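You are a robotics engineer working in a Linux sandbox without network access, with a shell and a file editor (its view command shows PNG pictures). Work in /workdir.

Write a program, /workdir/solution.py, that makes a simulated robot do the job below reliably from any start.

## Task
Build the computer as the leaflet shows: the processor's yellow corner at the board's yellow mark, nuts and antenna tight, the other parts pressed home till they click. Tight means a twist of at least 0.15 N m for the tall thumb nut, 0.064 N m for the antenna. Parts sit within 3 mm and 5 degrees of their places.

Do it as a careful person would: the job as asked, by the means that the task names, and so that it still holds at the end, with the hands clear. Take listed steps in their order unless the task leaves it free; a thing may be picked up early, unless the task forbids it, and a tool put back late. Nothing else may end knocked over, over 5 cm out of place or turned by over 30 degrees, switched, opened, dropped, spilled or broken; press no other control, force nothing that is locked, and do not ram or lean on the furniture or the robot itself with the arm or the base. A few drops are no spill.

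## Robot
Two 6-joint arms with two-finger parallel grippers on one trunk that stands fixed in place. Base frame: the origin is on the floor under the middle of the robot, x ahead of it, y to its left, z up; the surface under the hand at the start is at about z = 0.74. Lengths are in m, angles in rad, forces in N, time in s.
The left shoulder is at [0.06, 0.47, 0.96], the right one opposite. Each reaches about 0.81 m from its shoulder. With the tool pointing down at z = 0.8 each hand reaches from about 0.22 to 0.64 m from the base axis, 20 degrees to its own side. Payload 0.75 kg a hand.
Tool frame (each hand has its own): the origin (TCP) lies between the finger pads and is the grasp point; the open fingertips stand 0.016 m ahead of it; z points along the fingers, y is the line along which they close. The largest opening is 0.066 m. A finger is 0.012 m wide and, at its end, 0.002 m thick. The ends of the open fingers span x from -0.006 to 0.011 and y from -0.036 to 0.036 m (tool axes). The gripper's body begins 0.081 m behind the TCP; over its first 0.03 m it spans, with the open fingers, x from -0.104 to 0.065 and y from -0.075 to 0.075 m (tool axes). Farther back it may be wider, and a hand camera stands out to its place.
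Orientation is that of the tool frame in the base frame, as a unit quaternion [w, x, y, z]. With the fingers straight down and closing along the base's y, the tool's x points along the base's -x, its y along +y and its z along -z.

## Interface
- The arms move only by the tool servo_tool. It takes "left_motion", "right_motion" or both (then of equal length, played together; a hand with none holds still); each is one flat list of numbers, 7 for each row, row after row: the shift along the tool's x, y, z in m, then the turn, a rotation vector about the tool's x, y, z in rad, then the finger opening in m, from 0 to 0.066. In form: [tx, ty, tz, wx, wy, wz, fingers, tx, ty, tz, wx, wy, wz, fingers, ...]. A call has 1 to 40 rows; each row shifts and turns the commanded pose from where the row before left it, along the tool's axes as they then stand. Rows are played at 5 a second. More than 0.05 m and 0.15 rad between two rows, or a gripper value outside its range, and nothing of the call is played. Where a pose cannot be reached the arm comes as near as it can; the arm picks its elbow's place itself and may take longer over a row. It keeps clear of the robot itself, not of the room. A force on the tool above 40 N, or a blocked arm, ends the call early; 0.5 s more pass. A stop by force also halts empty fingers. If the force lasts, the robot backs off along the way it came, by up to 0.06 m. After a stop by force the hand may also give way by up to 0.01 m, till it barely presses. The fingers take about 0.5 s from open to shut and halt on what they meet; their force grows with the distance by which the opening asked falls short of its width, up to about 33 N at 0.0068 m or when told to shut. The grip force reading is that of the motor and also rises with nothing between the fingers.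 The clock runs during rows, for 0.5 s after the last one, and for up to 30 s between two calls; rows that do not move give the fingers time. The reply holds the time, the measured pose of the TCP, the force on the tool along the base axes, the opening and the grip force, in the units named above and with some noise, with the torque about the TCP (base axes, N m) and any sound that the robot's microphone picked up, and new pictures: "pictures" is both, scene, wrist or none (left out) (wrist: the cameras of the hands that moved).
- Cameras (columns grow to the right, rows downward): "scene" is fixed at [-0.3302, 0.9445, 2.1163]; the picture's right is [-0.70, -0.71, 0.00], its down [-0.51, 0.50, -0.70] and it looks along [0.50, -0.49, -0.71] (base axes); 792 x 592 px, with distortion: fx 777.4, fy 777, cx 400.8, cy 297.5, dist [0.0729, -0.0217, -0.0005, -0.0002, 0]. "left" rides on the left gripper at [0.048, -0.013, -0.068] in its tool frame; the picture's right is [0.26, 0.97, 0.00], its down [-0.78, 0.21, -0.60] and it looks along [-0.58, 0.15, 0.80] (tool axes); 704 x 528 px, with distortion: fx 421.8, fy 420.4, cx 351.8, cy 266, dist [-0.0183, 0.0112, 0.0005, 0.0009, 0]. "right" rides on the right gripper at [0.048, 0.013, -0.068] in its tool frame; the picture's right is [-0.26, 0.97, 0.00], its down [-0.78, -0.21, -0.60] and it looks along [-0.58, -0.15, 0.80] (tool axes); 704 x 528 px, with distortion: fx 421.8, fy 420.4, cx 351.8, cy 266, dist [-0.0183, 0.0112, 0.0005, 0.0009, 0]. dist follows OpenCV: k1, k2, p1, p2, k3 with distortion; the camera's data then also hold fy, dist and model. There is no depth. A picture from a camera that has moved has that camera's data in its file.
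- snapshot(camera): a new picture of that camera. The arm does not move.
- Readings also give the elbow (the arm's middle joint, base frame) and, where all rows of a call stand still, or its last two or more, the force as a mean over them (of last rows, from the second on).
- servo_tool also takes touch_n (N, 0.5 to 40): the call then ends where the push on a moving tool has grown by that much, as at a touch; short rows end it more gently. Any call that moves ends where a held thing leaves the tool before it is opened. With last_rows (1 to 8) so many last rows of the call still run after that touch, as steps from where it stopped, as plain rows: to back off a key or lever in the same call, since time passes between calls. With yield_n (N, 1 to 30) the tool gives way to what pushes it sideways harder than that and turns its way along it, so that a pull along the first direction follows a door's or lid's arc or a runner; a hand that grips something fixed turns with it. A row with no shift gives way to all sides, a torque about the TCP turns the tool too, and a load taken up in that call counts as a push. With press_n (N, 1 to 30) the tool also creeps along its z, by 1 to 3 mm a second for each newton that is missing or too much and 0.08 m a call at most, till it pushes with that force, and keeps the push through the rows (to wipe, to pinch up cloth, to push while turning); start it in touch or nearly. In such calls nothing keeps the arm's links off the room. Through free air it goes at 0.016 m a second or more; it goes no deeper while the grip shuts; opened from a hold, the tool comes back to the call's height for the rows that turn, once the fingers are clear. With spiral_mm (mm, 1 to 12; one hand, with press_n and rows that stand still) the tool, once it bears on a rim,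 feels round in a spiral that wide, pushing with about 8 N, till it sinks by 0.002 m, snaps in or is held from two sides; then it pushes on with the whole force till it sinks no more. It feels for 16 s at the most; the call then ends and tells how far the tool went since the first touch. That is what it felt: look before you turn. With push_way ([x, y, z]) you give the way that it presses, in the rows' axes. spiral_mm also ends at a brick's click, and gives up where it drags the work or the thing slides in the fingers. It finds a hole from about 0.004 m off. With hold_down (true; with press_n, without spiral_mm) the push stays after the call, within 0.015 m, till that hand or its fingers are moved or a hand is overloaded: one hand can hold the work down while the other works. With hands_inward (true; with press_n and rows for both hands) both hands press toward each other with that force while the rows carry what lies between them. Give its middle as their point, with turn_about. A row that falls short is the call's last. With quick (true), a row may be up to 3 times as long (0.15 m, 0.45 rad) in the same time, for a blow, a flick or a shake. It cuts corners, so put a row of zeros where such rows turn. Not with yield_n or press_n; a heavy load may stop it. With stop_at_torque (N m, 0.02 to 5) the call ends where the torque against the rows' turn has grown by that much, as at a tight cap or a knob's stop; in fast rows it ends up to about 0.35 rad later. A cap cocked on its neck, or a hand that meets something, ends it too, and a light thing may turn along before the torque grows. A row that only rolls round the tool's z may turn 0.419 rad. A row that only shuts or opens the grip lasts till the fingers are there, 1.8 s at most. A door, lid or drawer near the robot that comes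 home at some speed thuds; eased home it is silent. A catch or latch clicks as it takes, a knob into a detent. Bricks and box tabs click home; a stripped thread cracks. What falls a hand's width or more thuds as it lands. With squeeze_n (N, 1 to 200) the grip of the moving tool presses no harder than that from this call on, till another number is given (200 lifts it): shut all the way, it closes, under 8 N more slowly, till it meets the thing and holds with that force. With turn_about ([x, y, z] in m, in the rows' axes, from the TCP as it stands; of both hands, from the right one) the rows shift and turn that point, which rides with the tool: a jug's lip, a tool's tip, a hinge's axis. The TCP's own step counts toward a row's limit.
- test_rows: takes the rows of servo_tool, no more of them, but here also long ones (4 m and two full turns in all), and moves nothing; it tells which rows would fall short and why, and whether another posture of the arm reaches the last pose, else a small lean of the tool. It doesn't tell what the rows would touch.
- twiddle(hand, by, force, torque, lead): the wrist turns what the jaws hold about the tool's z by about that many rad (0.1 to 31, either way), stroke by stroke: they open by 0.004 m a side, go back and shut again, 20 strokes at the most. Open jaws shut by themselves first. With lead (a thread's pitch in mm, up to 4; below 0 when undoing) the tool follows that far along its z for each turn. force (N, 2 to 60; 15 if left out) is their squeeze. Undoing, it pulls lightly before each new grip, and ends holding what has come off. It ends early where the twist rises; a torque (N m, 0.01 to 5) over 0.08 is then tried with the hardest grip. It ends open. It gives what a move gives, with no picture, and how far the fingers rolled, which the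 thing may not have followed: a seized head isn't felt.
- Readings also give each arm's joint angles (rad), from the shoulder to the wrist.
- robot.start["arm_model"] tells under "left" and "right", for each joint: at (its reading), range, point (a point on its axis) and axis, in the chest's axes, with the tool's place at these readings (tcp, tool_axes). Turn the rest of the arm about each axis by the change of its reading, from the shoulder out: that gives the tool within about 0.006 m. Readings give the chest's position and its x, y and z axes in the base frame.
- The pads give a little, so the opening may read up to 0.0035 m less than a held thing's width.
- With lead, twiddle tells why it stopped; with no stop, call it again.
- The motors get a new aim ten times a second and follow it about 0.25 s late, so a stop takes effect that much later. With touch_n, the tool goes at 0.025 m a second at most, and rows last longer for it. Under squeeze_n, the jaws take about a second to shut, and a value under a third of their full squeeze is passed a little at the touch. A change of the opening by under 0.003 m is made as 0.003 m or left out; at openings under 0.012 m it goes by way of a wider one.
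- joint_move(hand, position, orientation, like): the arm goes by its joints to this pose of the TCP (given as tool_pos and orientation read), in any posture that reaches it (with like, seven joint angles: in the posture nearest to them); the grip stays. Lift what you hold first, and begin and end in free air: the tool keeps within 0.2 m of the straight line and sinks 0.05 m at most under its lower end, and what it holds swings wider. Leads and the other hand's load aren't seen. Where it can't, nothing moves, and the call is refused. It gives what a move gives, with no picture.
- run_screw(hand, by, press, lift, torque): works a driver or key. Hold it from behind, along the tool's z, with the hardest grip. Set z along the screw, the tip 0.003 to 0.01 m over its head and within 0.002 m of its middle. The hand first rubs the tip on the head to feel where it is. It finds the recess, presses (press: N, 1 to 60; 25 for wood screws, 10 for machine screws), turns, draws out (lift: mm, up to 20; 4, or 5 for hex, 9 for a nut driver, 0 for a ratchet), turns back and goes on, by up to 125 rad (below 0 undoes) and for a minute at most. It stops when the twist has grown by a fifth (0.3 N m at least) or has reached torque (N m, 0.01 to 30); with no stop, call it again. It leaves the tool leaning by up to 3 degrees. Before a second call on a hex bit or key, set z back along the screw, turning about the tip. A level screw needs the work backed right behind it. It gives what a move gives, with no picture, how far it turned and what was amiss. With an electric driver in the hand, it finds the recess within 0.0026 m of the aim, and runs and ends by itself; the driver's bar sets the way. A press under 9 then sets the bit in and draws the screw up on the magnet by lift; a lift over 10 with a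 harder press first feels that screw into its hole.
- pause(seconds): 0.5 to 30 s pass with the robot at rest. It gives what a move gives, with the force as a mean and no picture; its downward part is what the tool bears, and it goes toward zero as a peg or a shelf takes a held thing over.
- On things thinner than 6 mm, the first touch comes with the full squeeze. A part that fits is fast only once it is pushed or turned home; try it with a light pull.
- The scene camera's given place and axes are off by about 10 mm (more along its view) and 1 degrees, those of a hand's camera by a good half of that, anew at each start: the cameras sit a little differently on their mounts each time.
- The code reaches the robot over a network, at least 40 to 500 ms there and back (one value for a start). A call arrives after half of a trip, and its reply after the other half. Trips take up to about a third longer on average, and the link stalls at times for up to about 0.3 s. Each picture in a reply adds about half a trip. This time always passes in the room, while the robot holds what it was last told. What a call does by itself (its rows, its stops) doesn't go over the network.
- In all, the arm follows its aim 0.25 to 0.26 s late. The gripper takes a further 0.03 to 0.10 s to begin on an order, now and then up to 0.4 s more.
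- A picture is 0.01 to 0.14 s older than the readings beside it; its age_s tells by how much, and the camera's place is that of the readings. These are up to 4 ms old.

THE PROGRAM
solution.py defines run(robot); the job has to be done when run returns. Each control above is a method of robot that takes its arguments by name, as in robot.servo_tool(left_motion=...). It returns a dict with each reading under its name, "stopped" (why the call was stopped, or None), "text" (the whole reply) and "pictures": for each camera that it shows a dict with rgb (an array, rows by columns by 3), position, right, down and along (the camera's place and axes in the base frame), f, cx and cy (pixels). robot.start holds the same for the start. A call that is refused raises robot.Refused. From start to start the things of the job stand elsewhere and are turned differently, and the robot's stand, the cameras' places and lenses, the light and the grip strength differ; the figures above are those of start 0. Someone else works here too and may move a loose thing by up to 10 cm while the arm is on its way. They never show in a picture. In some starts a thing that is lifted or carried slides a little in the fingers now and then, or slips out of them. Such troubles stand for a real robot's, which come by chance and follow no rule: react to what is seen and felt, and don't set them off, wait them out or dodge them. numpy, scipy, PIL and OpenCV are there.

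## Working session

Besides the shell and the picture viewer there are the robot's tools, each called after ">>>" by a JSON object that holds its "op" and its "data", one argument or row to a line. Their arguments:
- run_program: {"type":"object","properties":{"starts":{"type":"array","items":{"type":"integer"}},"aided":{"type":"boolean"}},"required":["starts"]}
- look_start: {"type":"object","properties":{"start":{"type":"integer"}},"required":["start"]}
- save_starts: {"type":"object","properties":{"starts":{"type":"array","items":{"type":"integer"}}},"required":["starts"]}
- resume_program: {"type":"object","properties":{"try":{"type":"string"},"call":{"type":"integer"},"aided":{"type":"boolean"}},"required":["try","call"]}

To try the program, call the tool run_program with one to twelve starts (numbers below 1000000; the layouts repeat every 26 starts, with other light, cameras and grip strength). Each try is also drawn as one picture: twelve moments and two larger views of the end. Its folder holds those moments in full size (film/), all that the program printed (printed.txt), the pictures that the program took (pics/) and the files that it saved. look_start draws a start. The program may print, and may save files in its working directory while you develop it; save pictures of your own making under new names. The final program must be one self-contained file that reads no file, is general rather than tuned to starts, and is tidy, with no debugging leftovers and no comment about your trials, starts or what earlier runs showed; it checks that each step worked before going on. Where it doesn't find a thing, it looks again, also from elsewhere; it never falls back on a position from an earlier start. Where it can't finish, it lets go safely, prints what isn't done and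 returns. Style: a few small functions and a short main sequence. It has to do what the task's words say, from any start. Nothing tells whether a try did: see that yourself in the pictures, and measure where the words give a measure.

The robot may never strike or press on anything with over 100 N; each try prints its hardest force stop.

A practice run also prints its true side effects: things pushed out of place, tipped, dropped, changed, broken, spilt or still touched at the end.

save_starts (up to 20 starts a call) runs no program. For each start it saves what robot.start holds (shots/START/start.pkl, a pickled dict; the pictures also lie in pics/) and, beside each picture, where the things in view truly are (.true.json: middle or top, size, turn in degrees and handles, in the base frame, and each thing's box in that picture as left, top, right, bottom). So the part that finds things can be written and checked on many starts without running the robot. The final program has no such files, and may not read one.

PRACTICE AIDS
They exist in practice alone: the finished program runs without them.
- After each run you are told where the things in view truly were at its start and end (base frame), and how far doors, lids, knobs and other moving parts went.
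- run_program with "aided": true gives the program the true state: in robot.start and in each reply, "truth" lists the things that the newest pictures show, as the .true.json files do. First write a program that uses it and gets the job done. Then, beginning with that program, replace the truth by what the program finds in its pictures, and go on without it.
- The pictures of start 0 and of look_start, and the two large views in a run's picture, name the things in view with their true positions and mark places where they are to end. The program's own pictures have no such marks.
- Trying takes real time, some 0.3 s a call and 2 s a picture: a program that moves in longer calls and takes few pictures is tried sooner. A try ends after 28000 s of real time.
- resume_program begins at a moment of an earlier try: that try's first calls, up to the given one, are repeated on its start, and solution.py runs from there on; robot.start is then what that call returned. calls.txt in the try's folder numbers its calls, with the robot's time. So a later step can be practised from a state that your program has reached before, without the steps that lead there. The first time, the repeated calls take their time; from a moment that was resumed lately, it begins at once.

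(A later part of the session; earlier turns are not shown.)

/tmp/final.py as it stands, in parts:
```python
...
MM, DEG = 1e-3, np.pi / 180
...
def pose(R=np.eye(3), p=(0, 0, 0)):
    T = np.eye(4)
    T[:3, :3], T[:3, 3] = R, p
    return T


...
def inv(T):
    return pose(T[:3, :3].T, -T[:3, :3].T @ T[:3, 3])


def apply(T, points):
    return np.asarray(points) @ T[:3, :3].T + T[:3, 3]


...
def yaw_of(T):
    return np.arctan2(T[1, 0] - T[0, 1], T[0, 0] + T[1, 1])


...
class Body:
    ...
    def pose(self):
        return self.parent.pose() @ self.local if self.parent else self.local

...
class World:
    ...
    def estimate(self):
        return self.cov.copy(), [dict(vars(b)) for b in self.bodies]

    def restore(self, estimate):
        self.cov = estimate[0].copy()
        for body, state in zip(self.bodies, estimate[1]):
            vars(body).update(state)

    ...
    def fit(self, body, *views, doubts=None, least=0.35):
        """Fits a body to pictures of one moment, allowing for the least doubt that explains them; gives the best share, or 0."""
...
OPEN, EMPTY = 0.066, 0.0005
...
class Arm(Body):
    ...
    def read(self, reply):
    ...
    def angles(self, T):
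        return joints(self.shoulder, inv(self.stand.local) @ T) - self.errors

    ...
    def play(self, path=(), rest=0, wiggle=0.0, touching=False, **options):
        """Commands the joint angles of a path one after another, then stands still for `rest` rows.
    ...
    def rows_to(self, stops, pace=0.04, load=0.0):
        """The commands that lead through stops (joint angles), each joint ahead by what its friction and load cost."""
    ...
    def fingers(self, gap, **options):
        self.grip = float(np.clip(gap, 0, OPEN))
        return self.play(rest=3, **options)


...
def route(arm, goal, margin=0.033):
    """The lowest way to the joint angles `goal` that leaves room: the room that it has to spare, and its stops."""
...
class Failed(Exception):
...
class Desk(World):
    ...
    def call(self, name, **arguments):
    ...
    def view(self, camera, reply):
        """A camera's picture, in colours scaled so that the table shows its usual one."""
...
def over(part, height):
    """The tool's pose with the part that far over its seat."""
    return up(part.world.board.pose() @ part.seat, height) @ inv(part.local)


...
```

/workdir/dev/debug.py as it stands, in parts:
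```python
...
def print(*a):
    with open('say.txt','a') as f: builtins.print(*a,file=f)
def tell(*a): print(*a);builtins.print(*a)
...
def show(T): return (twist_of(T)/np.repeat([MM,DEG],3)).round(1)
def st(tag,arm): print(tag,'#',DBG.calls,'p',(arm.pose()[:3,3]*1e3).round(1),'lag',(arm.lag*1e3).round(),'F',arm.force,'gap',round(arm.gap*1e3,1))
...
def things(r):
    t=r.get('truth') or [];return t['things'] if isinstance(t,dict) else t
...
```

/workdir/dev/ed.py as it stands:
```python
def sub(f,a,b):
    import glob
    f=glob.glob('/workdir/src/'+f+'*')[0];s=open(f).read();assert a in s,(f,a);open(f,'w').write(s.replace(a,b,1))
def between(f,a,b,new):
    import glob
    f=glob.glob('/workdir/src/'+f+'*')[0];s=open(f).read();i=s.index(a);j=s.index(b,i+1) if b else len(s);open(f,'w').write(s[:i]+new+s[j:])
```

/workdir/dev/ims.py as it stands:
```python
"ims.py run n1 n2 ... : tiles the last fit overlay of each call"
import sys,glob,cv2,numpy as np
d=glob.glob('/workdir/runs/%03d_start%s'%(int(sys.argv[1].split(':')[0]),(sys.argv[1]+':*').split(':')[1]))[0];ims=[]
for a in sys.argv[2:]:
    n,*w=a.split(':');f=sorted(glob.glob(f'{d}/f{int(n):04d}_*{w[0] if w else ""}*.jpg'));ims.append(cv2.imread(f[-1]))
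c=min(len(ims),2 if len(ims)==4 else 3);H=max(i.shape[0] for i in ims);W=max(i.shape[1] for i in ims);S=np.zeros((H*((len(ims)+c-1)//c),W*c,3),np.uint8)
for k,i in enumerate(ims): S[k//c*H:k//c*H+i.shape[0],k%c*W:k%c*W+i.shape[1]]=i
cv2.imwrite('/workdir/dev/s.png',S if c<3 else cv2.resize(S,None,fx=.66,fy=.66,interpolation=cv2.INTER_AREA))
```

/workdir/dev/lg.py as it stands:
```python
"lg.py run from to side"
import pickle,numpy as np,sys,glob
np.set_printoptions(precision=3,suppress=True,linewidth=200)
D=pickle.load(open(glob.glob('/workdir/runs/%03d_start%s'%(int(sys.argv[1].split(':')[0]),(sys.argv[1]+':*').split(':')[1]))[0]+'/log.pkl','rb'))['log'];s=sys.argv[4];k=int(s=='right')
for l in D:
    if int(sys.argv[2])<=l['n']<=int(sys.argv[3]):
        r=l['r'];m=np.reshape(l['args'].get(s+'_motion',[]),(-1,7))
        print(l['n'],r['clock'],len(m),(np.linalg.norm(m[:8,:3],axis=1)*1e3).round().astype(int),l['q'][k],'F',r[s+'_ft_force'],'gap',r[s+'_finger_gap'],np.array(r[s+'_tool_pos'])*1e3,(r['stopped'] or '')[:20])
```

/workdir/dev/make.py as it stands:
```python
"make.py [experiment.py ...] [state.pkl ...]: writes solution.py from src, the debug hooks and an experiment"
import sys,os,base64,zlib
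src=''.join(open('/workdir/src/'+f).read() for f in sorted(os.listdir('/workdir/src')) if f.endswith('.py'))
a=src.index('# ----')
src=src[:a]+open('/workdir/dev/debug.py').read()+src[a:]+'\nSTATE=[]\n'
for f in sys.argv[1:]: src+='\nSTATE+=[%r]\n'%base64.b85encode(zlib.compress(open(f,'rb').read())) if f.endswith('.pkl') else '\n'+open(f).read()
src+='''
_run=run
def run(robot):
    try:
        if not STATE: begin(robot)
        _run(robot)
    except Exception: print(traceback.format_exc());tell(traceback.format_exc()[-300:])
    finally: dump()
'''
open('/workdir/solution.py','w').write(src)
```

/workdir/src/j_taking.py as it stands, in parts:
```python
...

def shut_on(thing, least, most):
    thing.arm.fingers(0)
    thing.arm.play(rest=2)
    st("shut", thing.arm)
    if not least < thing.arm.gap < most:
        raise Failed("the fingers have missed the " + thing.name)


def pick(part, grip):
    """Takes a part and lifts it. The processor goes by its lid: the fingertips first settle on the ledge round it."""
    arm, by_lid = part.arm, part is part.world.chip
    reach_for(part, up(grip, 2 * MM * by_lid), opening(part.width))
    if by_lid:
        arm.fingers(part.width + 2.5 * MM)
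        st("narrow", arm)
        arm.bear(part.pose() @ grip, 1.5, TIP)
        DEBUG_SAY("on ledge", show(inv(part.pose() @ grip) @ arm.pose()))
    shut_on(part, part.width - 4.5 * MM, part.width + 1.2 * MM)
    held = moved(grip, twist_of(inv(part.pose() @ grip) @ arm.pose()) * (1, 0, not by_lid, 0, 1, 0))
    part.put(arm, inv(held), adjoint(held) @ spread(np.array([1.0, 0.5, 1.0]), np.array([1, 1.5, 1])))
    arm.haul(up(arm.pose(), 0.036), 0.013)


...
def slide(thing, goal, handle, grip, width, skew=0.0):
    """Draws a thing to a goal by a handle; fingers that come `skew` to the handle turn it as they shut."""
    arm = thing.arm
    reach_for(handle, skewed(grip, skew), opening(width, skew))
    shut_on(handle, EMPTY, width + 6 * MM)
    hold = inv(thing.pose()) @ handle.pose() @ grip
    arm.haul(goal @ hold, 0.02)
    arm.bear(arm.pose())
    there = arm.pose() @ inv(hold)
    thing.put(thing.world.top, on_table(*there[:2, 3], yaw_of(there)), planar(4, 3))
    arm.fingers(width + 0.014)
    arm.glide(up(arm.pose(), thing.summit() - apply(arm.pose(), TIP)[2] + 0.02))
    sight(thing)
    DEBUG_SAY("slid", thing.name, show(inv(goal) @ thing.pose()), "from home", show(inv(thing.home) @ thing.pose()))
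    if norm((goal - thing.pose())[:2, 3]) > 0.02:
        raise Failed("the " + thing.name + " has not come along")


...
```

```bash
cd /workdir && python3 dev/ims.py 052:223 896:card_rack 912:card_rack 914:graphics 916:graphics && python3 -c "
import cv2;im=cv2.imread('dev/s.png');cv2.imwrite('dev/s.png',cv2.resize(im,None,fx=.98,fy=.98,interpolation=cv2.INTER_AREA))"; sed -n 1,140p src/c_parts.py
```

```text
# ---------------------------------------------------------------- the kit (mm; x away from the robot, y left)

TABLE, GREEN, GOLD, CREAM = (160, 192, 218), (50, 112, 76), (182, 155, 65), (235, 238, 225)
RED, WHITE, GREY, BLUE = (160, 58, 52), (215, 222, 222), (175, 190, 197), (53, 102, 175)
YELLOW, TRAY, CAGE, STEEL = (215, 190, 68), (78, 82, 88), (140, 150, 160), (195, 198, 200)
BLACK, BRASS, COPPER, ORANGE = (50, 53, 58), (115, 95, 35), (120, 72, 45), (185, 108, 55)
TEAL, PURPLE, SHROUD, DARK = (50, 145, 157), (112, 70, 175), (75, 82, 93), (22, 24, 26)
ALLOY = (160, 163, 163)
DECK, PCB, STUD = 10.5, 20.0, 46.0


def tint(colour, factor):
    return tuple(np.multiply(colour, factor))


def slot(x, y, inner, outer, colour):
    return frame(x, y, inner, outer, (PCB, PCB + 6.8), colour, tint(colour, 0.5))


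def board():
    solids = [box((-169.4, 79.2), (-181.4, 117.2), (3, DECK), TRAY), box((-162.6, 72.4), (-118.3, 109.6), (PCB - 0.3, PCB), GREEN),
              *frame(0, 0, (21, 21), (25, 25), (PCB, 25.5), CREAM), box(21, 21, (PCB, 22.6), tint(CREAM, 0.85)),
              box(18, 18, (22.6, 22.7), GOLD), prism([(-18.7, 35.2), (-35.2, 35.2), (-35.2, 18.7)], (PCB, PCB + 0.1), YELLOW),
              *slot(-90, 20, (2.6, 45.1), (4.55, 48.4), GREY), *slot(-150, 35, (2.6, 17.6), (4.55, 20.9), BLUE),
              *frame(-122, -96.1, (31.5, 11.7), (35, 13.9), (PCB, 22.5), BLACK),
              *frame(-80.1, -155, (2.8, 6.5), (7.9, 12), (DECK, 22.5), STEEL, DARK),
              post(-140.1, -155, 5.85, (DECK, 20.6), BRASS, sides=6), post(-140.1, -155, 2.85, (20.6, 27.8), BRASS)]
    for s in (-1, 1):
        solids += slot(-2.1, 58 * s, (66, 2.55), (69.3, 4.55), WHITE) + slot(-2.1, 81 * s, (66, 2.55), (69.3, 4.55), RED)
        solids += [post(STUD * s, 0, 4.95, (PCB, 28), tint(GREEN, 0.8)), post(STUD * s, 0, 4.95, (28, 28.1), STEEL),
                   post(STUD * s, 0, 3, (28.1, 42), STEEL)]
        solids += frame(19.9, -151.4 + 15.5 * s, (35.6, 4.6), (41.9, 12), (DECK, 32.7), CAGE, DARK)
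    return solids + [box((-22, 61.8), (-155, -147.8), (DECK, 32.7), CAGE)]


def processor():
    return [box(18, 18, (0, 1.5), GOLD, DULL), box(20, 20, (1.5, 2.75), GREEN), box(16.6, 16.6, (2.75, 5.4), GREEN, DULL),
            box(16.6, 16.6, (5.4, 5.5), ALLOY), prism([(-14.9, 14.9), (-4.6, 14.9), (-14.9, 4.6)], (6, 6.05), YELLOW)]


def pedestal():
    return [box(25, 25, (0, 3.8), TRAY), box(12, 12, (3.8, 16), tint(TRAY, 0.7), DULL)]


def cooler():
    solids = [box(28, 28, (0, 5.2), COPPER), box(26, 26, (5.2, 5.7), tint(COPPER, 0.5), DULL)]
    solids += [box(28, (y - 0.75, y + 0.75), (5.2, 28), ALLOY, SHARP if abs(y) > 22 else DULL) for y in np.linspace(-27.25, 27.25, 15)]
    for s in (-1, 1):
        solids += pierced(STUD * s, 3.9, (10, 11), (0, 3), ALLOY) + [box((28 * s, 36 * s), 11, (0, 3), ALLOY)]
    return solids


def nut():
    return [post(0, 0, 5.95, (0, 29.3), BLACK), post(0, 0, 10.45, (29.3, 39.1), BLACK), post(0, 0, 10.45, (39.1, 40), BLACK, 0.91),
            post(0, 0, 3.2, (40, 40.05), DARK)]


def fan():
    return [box(28, 28, (0, 15.5), BLACK), post(0, 0, 23, (15.5, 16), ORANGE, look=DULL)]


def memory(colour):
    labels = [box((5 * s, 55 * s), 3.6, (20.3, 27.2), BLACK) for s in (-1, 1)]
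    return [box(64.5, 0.8, (0, 6), GOLD), box(66.2, 3.45, (6, 36), colour)] + labels


def drive():
    return [box(35, 4, (0, 100), TEAL)]


def flash():
    plug = 12.5
    return [box(2.25, 6, (0, plug), STEEL), box(4.2, 9.2, (plug, 52), YELLOW)]


def antenna():
    collar, knee, rod = 12.3, 53, 6.7
    return [post(0, 0, 7.3, (0, collar), BRASS), post(0, 0, rod, (collar, knee), BLACK),
            post(0, 0, rod, (knee, 93), BLACK, 0.6)]


def heat_sink():
    base, fin = 6, 1.05
    fins = [box(31, (y - fin, y + fin), (base, 16), PURPLE) for y in np.linspace(fin - 11, 11 - fin, 5)]
    return fins + [box(31, 11, (0, base), PURPLE), box(30, 10, (base, 14), tint(PURPLE, 0.4), DULL)]


def graphics_card():
    fans = [post(0, 0, 29, (0, 0.05), DARK, sides=28).placed(shift(-0.0258, 0.038 * s, 0.0395) @ turn(Y, -np.pi / 2)) for s in (-1, 1)]
    return fans + [box(0.8, 44, (0, 7), GOLD), box(0.9, 80, (7, 75), tint(GREEN, 0.5)), box((-25.8, -1), 78.8, (9.3, 71.3), SHROUD)]


def sound_card():
    return [box(0.8, 17, (0, 7), GOLD), box(1.1, 50, (7, 55.7), BLUE, OUTLINED), box(3.7, 34.5, (9.5, 47.3), BLUE, OUTLINED)]


def rack(x, y, height):
    return [box(x, y, (0, height), TRAY)]


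def memory_rack():
    return rack(75, 75, 20)


def drive_rack():
    return rack(43, 50, 22)


def holder():
    return rack(18, 55, 15)


def card_rack():
    return rack(55, 90, 26)


def trunk():
    """The room that the robot keeps its hands out of."""
    return [box((-300, 160), 600, (740, 810), DARK, DULL)] + [post(60, y, 115, (810, 1000), DARK, sides=12, look=DULL) for y in (-470, 470)]


def hand(gap):
    """Fingers, rail, cameras and wrist in the tool frame."""
    def strut(tip, knee, y, z):
        rings = ((tip, (0, 1.8), 17.6), (knee, y, z))
        return [[(x[0], y[0], z), (x[0], y[1], z), (x[1], y[1], z), (x[1], y[0], z)] for x, y, z in rings]

    pieces = [(*strut((8.5, 2), (19.55, 9.95), (4.9, 27), -39), SHARP), (*strut((-1.3, 3), (-25, -9.3), (6.4, 23.5), -48), SHARP)]
    for knuckle in ([(19, -36.5), (25, -45), (27.5, -51), (27, -57), (21, -60), (10, -42)],
                    [(-22, -40), (-30, -51), (-30, -57), (-21, -60), (-8, -46)], [(-21, -58), (21, -58), (21, -82), (-21, -82)]):
        pieces.append(([(x, 5, z) for x, z in knuckle], [(x, 25, z) for x, z in knuckle], DULL))
    fingers = [Solid(*(np.array([a, b]) + (0, gap / MM / 2, 0)) * (1, s, 1), DARK, look) for a, b, look in pieces for s in (-1, 1)]
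    body = [((-30, 24), 75, (-115, -81)), ((-104, -30), 25, (-160, -96)), ((-35, 35), 35, (-215, -115)), ((24, 62), 25, (-100, -86))]
    return fingers + [box(*extents, DARK, DULL) for extents in body]
```

View /workdir/dev/s.png

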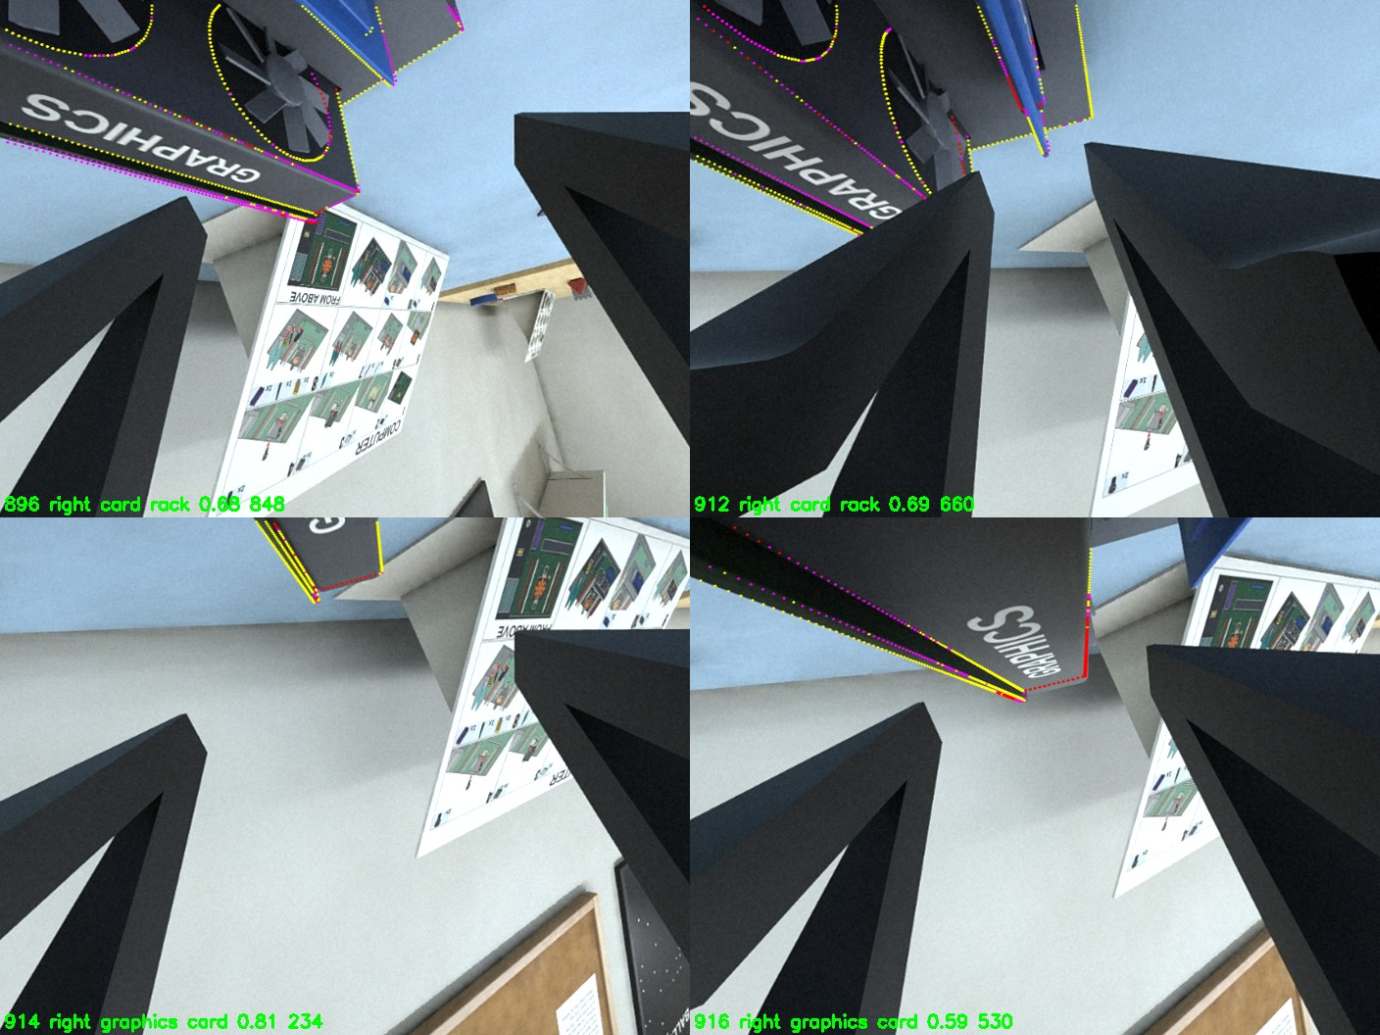

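```bash
cd /workdir && for f in runs/05[0-2]_start*/say.txt runs/04[5-9]_start*/say.txt; do awk -v F=$f '/^narrow/{n=$NF} /on ledge/{l=$0; getline; if ($1=="shut") print F, n, l, $NF}' $f; done | sed 's/runs.//; s/.say.txt//' | cut -c1-140; cat dev/xc.py; cat dev/xa.py
```

```text
052_start208 35.6    . on ledge [ 0.4 -0.1  0.6 -0.1 -0.  -0.2] 32.8
052_start211 36.0    . on ledge [ 0.7 -0.3  0.5  0.1 -0.1 -0.1] 32.8
052_start212 35.9    . on ledge [-0.2 -0.1 -0.9 -0.1 -0.1  0.1] 32.6
052_start215 35.7    . on ledge [-0.4 -0.1  0.5  0.2  0.  -0.3] 32.7
052_start216 35.9    . on ledge [ 2.3 -0.2  0.4 -0.   0.4 -0.5] 32.7
052_start218 36.0    . on ledge [ 2.2 -1.4  0.1  0.2  0.3 -0.1] 32.8
052_start221 36.0    . on ledge [-2.  -0.8 -0.7  0.2 -0.3 -0.2] 0.0
052_start223 36.0    . on ledge [-0.3  0.3  0.2  0.  -0.1 -0.1] 32.9
052_start224 36.0    . on ledge [-0.5  0.2 -0.6  0.1  0.1 -0.7] 32.9
052_start226 36.0    . on ledge [ 2.2 -0.2 -0.3  0.   0.4 -0.5] 32.7
052_start228 35.7    . on ledge [ 1.9  0.4  0.5 -0.1  0.2 -0. ] 32.6
052_start231 35.7    . on ledge [ 0.9 -0.3  0.3 -0.   0.1 -0.3] 32.8
046_start43 36.0    . on ledge [-0.7  0.5 -0.7 -0.1 -0.  -0.3] 32.9
046_start45 35.8    . on ledge [ 1.2 -0.2  0.5 -0.1 -0.  -0.3] 32.6
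046_start48 36.0    . on ledge [-0.4 -0.4  0.7  0.2  0.  -0.3] 32.8
046_start51 35.6    . on ledge [-1.8 -1.7 -0.4  0.3 -0.3 -0.5] 32.7
046_start53 35.7    . on ledge [ 0.3  0.   0.7 -0.   0.1 -0.3] 32.7
046_start54 35.8    . on ledge [-2.2  0.  -0.9 -0.2 -0.1 -0.5] 32.6
046_start55 35.7    . on ledge [-0.9 -0.7 -1.4  0.2 -0.1 -0.3] 0.0
046_start55 35.7    . on ledge [ 1.3 -0.2  1.   0.1  0.3 -0.2] 32.7
046_start57 36.0    . on ledge [ 0.1 -0.6 -0.1  0.2 -0.  -0.6] 32.8
046_start58 36.0    . on ledge [ 0.9  0.   0.3  0.1 -0.1 -0.4] 32.6
046_start61 36.0    . on ledge [ 1.   0.5 -0.4 -0.1  0.2 -0.4] 32.7
046_start63 35.9    . on ledge [-0.5 -0.5  0.2  0.1 -0.2 -0.9] 32.8
046_start64 35.8    . on ledge [-0.4 -0.1  1.3 -0.1 -0.1 -0.3] 32.6
def run(robot):
    desk=restore(robot)
    part=[p for p in desk.parts if not p.done][0]
    try: persist(desk,install,part)
    except (Failed,Hopeless) as e: tell('stop',e)
    persist(desk,hands_off,desk)
def build(desk):
    for part in desk.parts:
        DEBUG_SAY("=====", part.name)
        try: persist(desk, install, part)
        except (Failed, Hopeless) as e:
            tell('SKIP',part.name,e)
            if part in desk.parts[:2]: raise
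            persist(desk,hands_off,desk)
```

```bash
cd /workdir && python3 - <<'E'
exec(open('/workdir/dev/ed.py').read())
between('j','def shut_on(','def pick(','''def shut_on(thing, width, excess):
    """Grips a thing of that width. On a wide one the fingers first stop short, so that a miss does not sweep it away."""
    arm = thing.arm
    for gap in ((width - 7 * MM) * (width > 0.015), 0):
        arm.fingers(gap)
        st("shut", thing.arm)
        if arm.gap < max(EMPTY, width - 4.5 * MM):
            break
    if not max(EMPTY, width - 4.5 * MM) < arm.gap < width + excess:
        raise Failed("the fingers have missed the " + thing.name)


''')
sub('j','shut_on(part, part.width - 4.5 * MM, part.width + 1.2 * MM)','shut_on(part, part.width, 1.2 * MM)')
sub('j','shut_on(handle, EMPTY, width + 6 * MM)','shut_on(handle, width, 6 * MM)')
E
sed -n '/^def shut_on/,/^def skewed/p' src/j_taking.py
cat > dev/xd.py <<'E'
def truth(desk,part,tag):
    r=desk.call('servo_tool',pictures='both',right_motion=[0.]*6+[desk.right.grip])
    c=apply(part.pose(),(part.shape.low+part.shape.high)/2)
    tell(tag,(c*1e3).round(1),round(yaw_of(part.pose())/DEG),round(np.arccos(part.pose()[2,2])/DEG,1),[(x['centre'],x['yaw'],x['tilt'],x['foot_top_z']) for x in things(r) if 'graphics' in x['name']])
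    v=desk.view(desk.right.camera,r);e=desk.estimate();tell('fit',desk.fit(part,v));tell(show(inv(L0)@part.local));desk.restore(e)
def run(robot):
    global L0
    desk=restore(robot);part=desk.parts[14];arm=part.arm;L0=part.local
    truth(desk,part,'picked')
    target=over(part,part.depth+0.025)
    stops=route(arm,arm.angles(target))[1];tell(np.array(stops))
    arm.play(arm.rows_to(stops,0.04),rest=1)
    truth(desk,part,'after stop')
    stops=route(arm,arm.angles(target))[1];tell(np.array(stops))
    for s in stops:
        arm.play(arm.rows_to([s],0.015),rest=1)
        truth(desk,part,'leg')
E
python3 dev/make.py dev/xd.py runs/052_start223/k928.pkl
```

```text
def shut_on(thing, width, excess):
    """Grips a thing of that width. On a wide one the fingers first stop short, so that a miss does not sweep it away."""
    arm = thing.arm
    for gap in ((width - 7 * MM) * (width > 0.015), 0):
        arm.fingers(gap)
        st("shut", thing.arm)
        if arm.gap < max(EMPTY, width - 4.5 * MM):
            break
    if not max(EMPTY, width - 4.5 * MM) < arm.gap < width + excess:
        raise Failed("the fingers have missed the " + thing.name)


def pick(part, grip):
    """Takes a part and lifts it. The processor goes by its lid: the fingertips first settle on the ledge round it."""
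    arm, by_lid = part.arm, part is part.world.chip
    reach_for(part, up(grip, 2 * MM * by_lid), opening(part.width))
    if by_lid:
        arm.fingers(part.width + 2.5 * MM)
        st("narrow", arm)
        arm.bear(part.pose() @ grip, 1.5, TIP)
        DEBUG_SAY("on ledge", show(inv(part.pose() @ grip) @ arm.pose()))
    shut_on(part, part.width, 1.2 * MM)
    held = moved(grip, twist_of(inv(part.pose() @ grip) @ arm.pose()) * (1, 0, not by_lid, 0, 1, 0))
    part.put(arm, inv(held), adjoint(held) @ spread(np.array([1.0, 0.5, 1.0]), np.array([1, 1.5, 1])))
    arm.haul(up(arm.pose(), 0.036), 0.013)


def skewed(grip, angle):
```

>>> {"op": "resume_program", "data": {
  "try": "052_start223",
  "call": 928,
  "aided": true
}}

```text
start 223: the program ran to its end; ended at 1674 s after 9 calls; force stops 1, the hardest at 40 N; side effects: none; picture: runs/053_start223/film.png
truly, at the start (base frame, m): processor middle [0.649, 0.233, 0.759], turned -113.0 degrees; cooler middle [0.674, 0.324, 0.754], turned -98.0 degrees; tall thumb nut middle [0.508, 0.45, 0.76], turned -105.0 degrees; tall thumb nut middle [0.51, 0.407, 0.76], turned -53.0 degrees; cooler fan middle [0.743, 0.438, 0.748], turned -58.0 degrees; red memory stick middle [0.515, 0.284, 0.763], turned -87.0 degrees; white memory stick middle [0.513, 0.322, 0.763], turned -87.0 degrees; white memory stick middle [0.517, 0.246, 0.763], turned -87.0 degrees; red memory stick middle [0.52, 0.208, 0.763], turned -87.0 degrees; graphics card middle [0.734, -0.275, 0.782], turned -86.0 degrees; sound card middle [0.684, -0.278, 0.773], turned -86.0 degrees; teal drive middle [0.58, -0.222, 0.794], turned -79.0 degrees; teal drive middle [0.59, -0.269, 0.794], turned -79.0 degrees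; purple heat sink middle [0.45, -0.284, 0.748], turned -101.0 degrees; yellow flash stick middle [0.351, -0.181, 0.77], turned -74.0 degrees; antenna middle [0.367, -0.239, 0.801], turned -74.0 degrees
truly, at the end (base frame, m): processor middle [0.391, 0.045, 0.766], turned -89.0 degrees; cooler middle [0.392, 0.045, 0.783], turned -90.0 degrees; tall thumb nut middle [0.438, 0.045, 0.793], turned -92.0 degrees; tall thumb nut middle [0.346, 0.044, 0.793], turned -152.0 degrees; cooler fan middle [0.392, 0.045, 0.805], turned -89.0 degrees; red memory stick middle [0.388, 0.125, 0.778], turned -89.0 degrees; white memory stick middle [0.389, 0.102, 0.778], turned -89.0 degrees; white memory stick middle [0.39, -0.013, 0.779], turned -89.0 degrees; red memory stick middle [0.391, -0.037, 0.778], turned -89.0 degrees; graphics card middle [0.188, 0.099, 0.775], turned -90.0 degrees; sound card middle [0.695, -0.279, 0.773], turned -139.0 degrees; teal drive middle [0.413, -0.091, 0.801], turned -89.0 degrees; teal drive middle [0.414, -0.122, 0.801], turned -89.0 degrees; purple heat sink middle [0.271, -0.053, 0.768], turned -89.0 degrees; yellow flash stick middle [0.314, -0.112, 0.777], turned -89.0 degrees; antenna middle [0.254, -0.113, 0.808], turned -118.0 degrees
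picked [ 730.7 -318.1  817.1] -49 0.4 [([0.729, -0.315, 0.818], -138.0, 1, [0.78, 0.857])]
fit 0.0
[0. 0. 0. 0. 0. 0.]
[[ 0.065  0.718  1.074  0.995  0.689 -1.237]
 [ 0.981  0.343  1.725  1.375  0.543 -1.673]
 [ 0.981  0.585  1.8    1.913  0.568 -2.295]]
after stop [ 717.1 -314.8  816.4] -48 7.3 [([0.716, -0.312, 0.818], -137.0, 6, [0.774, 0.862])]
fit 0.0
[0. 0. 0. 0. 0. 0.]
[[ 0.066  0.729  1.005  0.856  0.813 -1.042]
 [ 0.981  0.343  1.725  1.375  0.543 -1.673]
 [ 0.981  0.585  1.8    1.913  0.568 -2.295]]
leg [ 713.5 -315.6  930.5] -48 8.6 [([0.712, -0.313, 0.932], -137.0, 8, [0.886, 0.978])]
fit 0.0
[0. 0. 0. 0. 0. 0.]
leg [297.   63.  944.5] 0 2.4 [([0.296, 0.064, 0.934], -89.0, 3, [0.894, 0.974])]
fit 0.0
[0. 0. 0. 0. 0. 0.]
o([s],0.015),rest=1)
    ~~~~~~~~^^^^^^^^^^^^^^^^^^^^^^^^^^^^^^^
  File "solution.py", line 829, in play
    reply = self.world.call("servo_tool", **{self.name + "_motion": rows}, **options)
  File "solution.py", line 1164, in call
    raise Lost(part)
<run_path>.Lost: I have lost the graphics card

calls 937 pictures 8 clock 1673.5 cpu 2
```

```bash
cd /workdir && cat > dev/slid.py <<'E'
import sys,re,glob,numpy as np
np.set_printoptions(precision=1,suppress=True,linewidth=200)
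for r in sys.argv[1:]:
  for f in sorted(glob.glob(f'/workdir/runs/{int(r):03d}_start*/say.txt')):
    out=[];name=None;want=False
    for l in open(f):
        if '== kept' in l and 'picked' in l: name=l.split('picked')[1].split(' t ')[0].strip();want=True
        if 'held thing left' in l: out.append('DROP:'+str(name))
        if l.startswith('  >') and want:
            a,b=[np.array(x.split(),float) for x in re.findall(r'\[([^\]]*)\]',l)[:2]]
            d=b-a;want=False
            out.append('%s %.0f/%.0f'%(name[:2],d[2],np.abs(d[3:5]).max()))
    print(f.split('/')[-2][4:],' | '.join(out))
E
python3 dev/slid.py 46 52 | cut -c1-230; cat runs/053_start223/say.txt | grep '!' | cut -c1-250; python3 dev/lg.py 053:223 928 938 right
```

```text
start43 pr -2/2 | co -1/0 | th -0/2 | th -1/0 | fa -0/0 | wh -1/0 | wh -1/1 | re -1/1 | re 0/1 | dr 0/0 | dr 0/0 | fl 1/1 | he -0/1 | an -1/1 | gr -1/0 | so -0/1
start45 pr -0/2 | co 0/0 | th -2/4 | th 2/1 | fa -0/0 | wh -0/0 | wh 0/1 | re -4/1 | re 0/1 | dr 1/0 | dr 0/0 | fl 1/0 | DROP:flash stick | he 1/0 | an -0/0 | gr 1/0 | so -4/0
start48 pr 0/0 | co 0/0 | th -0/1 | th 0/1 | fa -0/0 | wh -0/0 | wh 0/1 | re -0/1 | re -0/1 | dr -1/0 | dr -0/0 | fl 0/1 | he -1/0 | an 0/0 | gr -1/1 | so -2/1
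start51 pr -0/0 | co -0/0 | th -0/1 | th -1/1 | fa -1/1 | wh -0/0 | wh -0/1 | re -0/0 | re -1/0 | dr -0/0 | dr -0/0 | fl 1/1 | he -1/0 | an -0/1 | gr -1/0 | so -2/2
start53 pr -0/2 | co 0/1 | th 0/0 | th -0/1 | fa 0/0 | wh 0/0 | wh -0/1 | re -0/1 | re 1/1 | dr 0/0 | dr 0/0 | fl 1/0 | he 2/0 | an 0/2 | gr 3/1 | so 3/0
start54 pr 1/1 | co 0/0 | th 0/1 | th -0/0 | fa -1/0 | wh -0/0 | wh 0/1 | re 0/1 | re -0/1 | dr -0/0 | dr -0/1 | fl 1/0 | he 0/1 | an 0/1 | gr -1/1 | so -0/1
start55 pr -1/2
start57 pr -1/2 | co -1/0 | th -1/2 | th -1/3 | fa -2/0 | wh -1/1 | wh -1/1 | re -5/1 | re -0/1 | dr 1/0 | dr 0/0 | fl 0/0 | he 1/0 | an -0/0 | gr 0/0 | so -1/4
start58 pr -1/1 | co -1/0 | th -1/0 | th -1/2 | fa -1/0 | wh -4/1 | wh -1/1 | re -1/1 | re 0/1 | dr -0/0 | dr 1/0 | fl 1/1 | he 0/0 | an -0/0 | gr -0/1 | so 0/1
start61 pr -1/1 | co 0/1 | th -2/1 | th 0/0 | fa -1/0 | wh -2/1 | wh -5/1 | re -2/2 | re -1/2 | dr -0/0 | dr -6/0 | fl -0/0 | he -0/0 | an -0/1 | gr -4/1 | so -3/0
start63 pr -2/2 | co -2/0 | DROP:thumb nut | th -2/0 | th -1/1 | fa -1/0 | wh -2/0 | wh -2/1 | re -2/2 | re -1/1 | dr 0/0 | dr -0/0 | fl 0/1 | he 0/0 | an -1/1 | gr 0/4 | so -5/2
start64 pr 0/2 | co -1/1 | th -0/0 | th -1/1 | fa -1/0 | wh -2/1 | wh -1/1 | re -1/1 | re 0/1 | dr -0/0 | dr 0/0 | fl 0/1 | he -1/1 | an -1/1 | gr -2/0 | so -1/0
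start208 pr -2/0 | co -1/0 | th -1/0 | th -2/1 | fa -0/0 | wh -2/1 | wh -1/1 | re -2/2 | re -1/2 | dr -0/0 | dr 0/0 | fl 1/0 | he 0/0 | an 0/0 | gr 1/1 | so -0/0
start211 pr -0/1 | co -1/1 | th -1/0 | th -1/1 | fa -1/0 | wh -0/0 | wh -0/1 | re -1/1 | re -0/1 | dr -1/0 | dr -1/0 | fl 0/2 | he -0/0 | an -0/1 | gr -0/1 | so -0/1
start212 pr -1/0 | co -0/0 | th -1/0 | th -1/1 | fa -1/0 | wh -1/1 | wh 0/1 | re -1/1 | re -0/1 | dr -0/0 | dr 0/0 | fl 0/1 | he -0/3 | an -0/0 | gr 0/0 | so 0/1
start215 pr -0/1 | co 0/0 | th 0/0 | th 1/0 | fa -1/0 | wh -0/0 | wh -0/1 | re 0/0 | re 0/2 | dr -0/0 | dr 0/1 | fl 0/0 | he -1/1 | an 0/0 | gr -1/1 | so -1/1
start216 pr -1/1 | co -1/0 | th -0/0 | th 0/2 | fa -1/0 | wh -2/1 | wh -1/0 | re -1/1 | re 0/2 | dr 0/0 | dr -1/0 | fl 1/1 | he -1/0 | an -0/0 | gr -1/1 | so -1/1
start218 pr -0/1 | co -1/1 | th -0/1 | th -1/1 | fa -0/0 | wh -1/0 | wh -1/2 | re -1/2 | re 0/1 | dr -0/0 | dr 0/0 | fl 1/0 | he 0/0 | an -0/0 | gr -0/0 | so 0/1
start221 
start223 pr -0/2 | co 0/1 | th -0/1 | th -2/1 | fa -1/2 | wh -1/1 | wh -0/0 | re 0/2 | re -0/1 | dr -1/0 | dr -4/2 | fl 1/0 | he -2/0 | an -3/0 | DROP:graphics card | so -0/2
start224 pr -1/1 | co -1/1 | th -1/0 | th -1/1 | fa -2/1 | wh -1/1 | wh -1/0 | re -1/0 | re -0/1 | dr -0/0 | dr -0/0 | fl 0/0 | he -0/0 | an -0/0 | gr 1/1 | so 0/1
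start226 pr 0/1 | co -0/0 | th 0/1 | th -1/1 | fa -0/0 | wh -3/1 | wh -0/2 | re -1/1 | re 0/2 | dr 0/0 | dr 0/0 | fl 1/1 | he 1/0 | an -0/1 | gr 1/1 | so 1/1
start228 pr -0/2 | co -1/0 | th -0/0 | th -1/1 | fa -1/0 | wh -1/1 | wh -0/1 | re -2/1 | re -0/0 | dr 0/0 | dr 1/1 | fl 1/1 | he 0/1 | an 0/0 | gr 1/1 | so 1/2
start231 pr -2/1 | DROP:cooler | co 0/2 | th -1/0 | th -1/0 | fa -1/0 | wh -1/1 | wh -4/0 | re -5/1 | re -0/1 | dr -1/0 | dr -0/0 | fl 1/1 | he -1/3 | an -1/1 | gr -2/1 | so -2/2
  ! 930 servo_tool {} stopped in row 4 (right hand): the force on the tool passed its limit at 40 N (the readings are from after the stop); the commanded pose is now the measured one []
  ! 937 servo_tool {} stopped in row 9 (right hand): the held thing left the tool; the commanded pose is now the measured one []
929 1653.0 1 [0] [ 0.066  0.915  1.169  1.379  0.578 -1.705] F [17.0, 0.4, -12.6] gap 0.0267 [ 722.4 -319.3  848.3] 
930 1654.8 25 [39 38 37 38 38 37 37 37] [ 0.066  0.906  1.131  1.148  0.649 -1.429] F [5.7, -0.2, -1.5] gap 0.0267 [ 712.  -316.6  847.9] stopped in row 4 (ri
931 1655.5 1 [0] [ 0.066  0.906  1.131  1.154  0.648 -1.433] F [4.2, 0.0, -1.3] gap 0.0267 [ 712.3 -316.6  848. ] 
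932 1658.9 12 [14 14 14 14 14 14 13 13] [ 0.065  0.74   1.036  0.869  0.8   -1.061] F [1.5, 0.8, -10.2] gap 0.0267 [ 708.7 -318.   961.2] 
933 1659.7 1 [0] [ 0.065  0.74   1.035  0.869  0.801 -1.061] F [3.2, 1.4, -10.6] gap 0.0267 [ 708.8 -318.   961.5] 
934 1668.4 40 [15 15 15 15 15 15 15 15] [ 0.918  0.384  1.657  1.297  0.537 -1.62 ] F [10.1, 11.6, -6.1] gap 0.0267 [331.   46.9 977.6] 
935 1669.8 4 [12 12 12  0] [ 0.983  0.359  1.701  1.319  0.516 -1.651] F [10.1, 13.3, -6.2] gap 0.0267 [295.1  55.4 975.9] 
936 1670.6 1 [0] [ 0.984  0.356  1.706  1.323  0.515 -1.651] F [9.4, 11.6, -7.0] gap 0.0267 [294.   54.8 975.7] 
937 1673.5 11 [14 13 13 13 13 13 13 13] [ 0.987  0.523  1.784  1.829  0.555 -2.199] F [0.0, -0.3, 0.0] gap 0.0 [287.8  59.4 894.3] stopped in row 9 (ri
```

```bash
cd /workdir && ls runs | sed 's/_start.*//' | uniq -c | awk '{printf "%s:%s ",$2,$1}'; echo; grep -l "held thing left\|I have lost the" runs/*/say.txt runs/*/printed.txt 2>/dev/null | sed 's/runs.//;s/.say.txt//;s/.printed.txt//' | uniq | tr '\n' ' '; echo; for f in runs/0[2-5]*/say.txt; do awk -v F=$f '/== kept.*picked/{p=$0} /held thing left|mishap I have lost/{print F, "|", substr(p,9,40), "|", substr($0,1,170)}' $f; done | sed 's/runs.//; s/.say.txt//; s/; the commanded pose is now the measured one//; s/servo_tool//' | cut -c1-220
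```

```text
002:1 004:1 005:1 006:1 007:1 008:1 009:1 010:1 011:1 012:1 013:1 014:1 015:1 016:1 017:1 018:1 019:1 020:1 021:1 022:1 023:1 024:1 025:3 026:4 027:1 028:1 029:1 030:1 031:6 032:12 034:4 035:12 036:1 037:1 038:1 039:1 040:1 041:1 042:1 043:12 044:1 045:1 046:12 047:1 048:1 049:1 050:1 051:1 052:12 053:1 
026_start26 026_start49 027_start32 029_start32 034_start27 034_start36 034_start49 035_start33 035_start34 035_start40 035_start46 035_start75 036_start46 043_start78 043_start80 043_start84 043_start88 043_start92 046_start45 046_start53 046_start58 046_start61 046_start63 048_start55 050_start57 052_start221 052_start223 052_start231 053_start223 018_start6 026_start26 026_start49 027_start32 029_start32 034_start27 034_start36 034_start49 035_start33 035_start34 035_start40 035_start46 035_start75 036_start46 043_start78 043_start80 043_start84 043_start88 046_start45 046_start53 046_start58 046_start61 046_start63 048_start55 050_start57 052_start221 052_start223 052_start231 053_start223 
026_start26 | 84 picked processor t 156.7 | 181 mishap I have lost the processor
026_start49 | 100 picked processor t 226.3 | 172 mishap I have lost the processor
027_start32 | 915 picked graphics card t 1607.6 | 945 mishap I have lost the card rack
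034_start27 | 287 picked thumb nut t 531.3 | 374 mishap I have lost the thumb nut
034_start36 |  |   ! 96  {} stopped in row 5 (left hand): the held thing left the tool []
034_start36 |  | 96 mishap I have lost the processor
034_start36 |  | 108 mishap I have lost the processor
034_start36 | 744 picked flash stick t 1332.0 |   ! 793  {} stopped in row 10 (right hand): the held thing left the tool []
034_start36 | 744 picked flash stick t 1332.0 | 793 mishap I have lost the heat sink
034_start36 | 1035 picked sound card t 1845.3 | 1134 mishap I have lost the holder
034_start49 | 206 picked thumb nut t 451.0 | 307 mishap I have lost the thumb nut
035_start29 | 1078 picked sound card t 2112.5 | 1136 mishap I have lost sight of the sound card
035_start33 | 776 picked antenna t 1558.5 | 866 mishap I have lost the card rack
035_start33 | 776 picked antenna t 1558.5 | 878 mishap I have lost the card rack
035_start33 | 897 picked graphics card t 1813.4 | 930 mishap I have lost the card rack
035_start33 | 897 picked graphics card t 1813.4 | 957 mishap I have lost the card rack
035_start34 | 116 picked processor t 228.1 |   ! 117  {} stopped in row 5 (left hand): the held thing left the tool []
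035_start34 | 116 picked processor t 228.1 | 117 mishap I have lost the processor
035_start39 | 1070 picked sound card t 2023.2 | 1172 mishap I have lost sight of the sound card
035_start39 | 1070 picked sound card t 2023.2 | 1181 mishap I have lost sight of the sound card
035_start39 | 1070 picked sound card t 2023.2 | 1193 mishap I have lost sight of the sound card
035_start39 | 1070 picked sound card t 2023.2 | 1205 mishap I have lost sight of the sound card
035_start39 | 1070 picked sound card t 2023.2 | 1217 mishap I have lost sight of the sound card
035_start40 |  |   ! 77  {} stopped in row 6 (left hand): the held thing left the tool []
035_start40 | 618 picked fan t 1121.1 | 650 mishap I have lost the memory rack
035_start46 | 152 picked cooler t 270.2 | 190 mishap I have lost the thumb nut
035_start46 | 616 picked drive t 1080.2 | 648 mishap I have lost the holder
035_start46 | 616 picked drive t 1080.2 | 658 mishap I have lost the holder
035_start46 | 616 picked drive t 1080.2 | 668 mishap I have lost the holder
035_start46 | 616 picked drive t 1080.2 | 678 mishap I have lost the holder
035_start46 | 616 picked drive t 1080.2 | 688 mishap I have lost the holder
035_start46 | 616 picked drive t 1080.2 | 698 mishap I have lost the holder
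035_start75 | 986 picked graphics card t 2091.3 | 1028 mishap I have lost the card rack
036_start46 |  | 190 mishap I have lost the thumb nut
043_start78 | 89 picked processor t 171.6 | 113 mishap I have lost the cooler
043_start80 | 106 picked processor t 227.0 | 132 mishap I have lost the cooler
043_start84 | 94 picked processor t 177.5 | 120 mishap I have lost the cooler
043_start88 | 661 picked flash stick t 1364.7 | 708 mishap I have lost the heat sink
043_start92 |  |   ! 80  {} stopped in row 5 (left hand): the held thing left the tool []
046_start45 | 169 picked thumb nut t 324.0 | 270 mishap I have lost the thumb nut
046_start45 | 710 picked flash stick t 1394.8 |   ! 753  {} stopped in row 5 (right hand): the held thing left the tool []
046_start45 | 710 picked flash stick t 1394.8 | 753 mishap I have lost the heat sink
046_start53 | 164 picked thumb nut t 355.2 | 263 mishap I have lost the thumb nut
046_start58 | 166 picked thumb nut t 307.0 | 276 mishap I have lost the thumb nut
046_start61 | 118 picked cooler t 213.5 | 147 mishap I have lost the thumb nut
046_start63 | 169 picked thumb nut t 295.9 |   ! 170  {} stopped in row 5 (left hand): the held thing left the tool []
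046_start63 | 169 picked thumb nut t 295.9 | 170 mishap I have lost the thumb nut
048_start55 |  | 174 mishap I have lost the cooler
050_start57 |  | 911 mishap I have lost the card rack
050_start57 |  | 923 mishap I have lost the card rack
050_start57 |  | 935 mishap I have lost the card rack
050_start57 |  | 947 mishap I have lost the card rack
050_start57 |  | 959 mishap I have lost the card rack
050_start57 |  | 971 mishap I have lost the card rack
052_start221 |  | 114 mishap I have lost the processor stand
052_start223 | 177 picked thumb nut t 309.5 | 314 mishap I have lost the thumb nut
052_start223 | 928 picked graphics card t 1652.2 |   ! 931  {} stopped in row 23 (right hand): the held thing left the tool ['heard: thud, thud']
052_start223 | 928 picked graphics card t 1652.2 | 931 mishap I have lost the graphics card
052_start231 | 143 picked cooler t 274.6 |   ! 144  {} stopped in row 4 (left hand): the held thing left the tool []
052_start231 | 143 picked cooler t 274.6 | 144 mishap I have lost the cooler
053_start223 |  |   ! 937  {} stopped in row 9 (right hand): the held thing left the tool []
```

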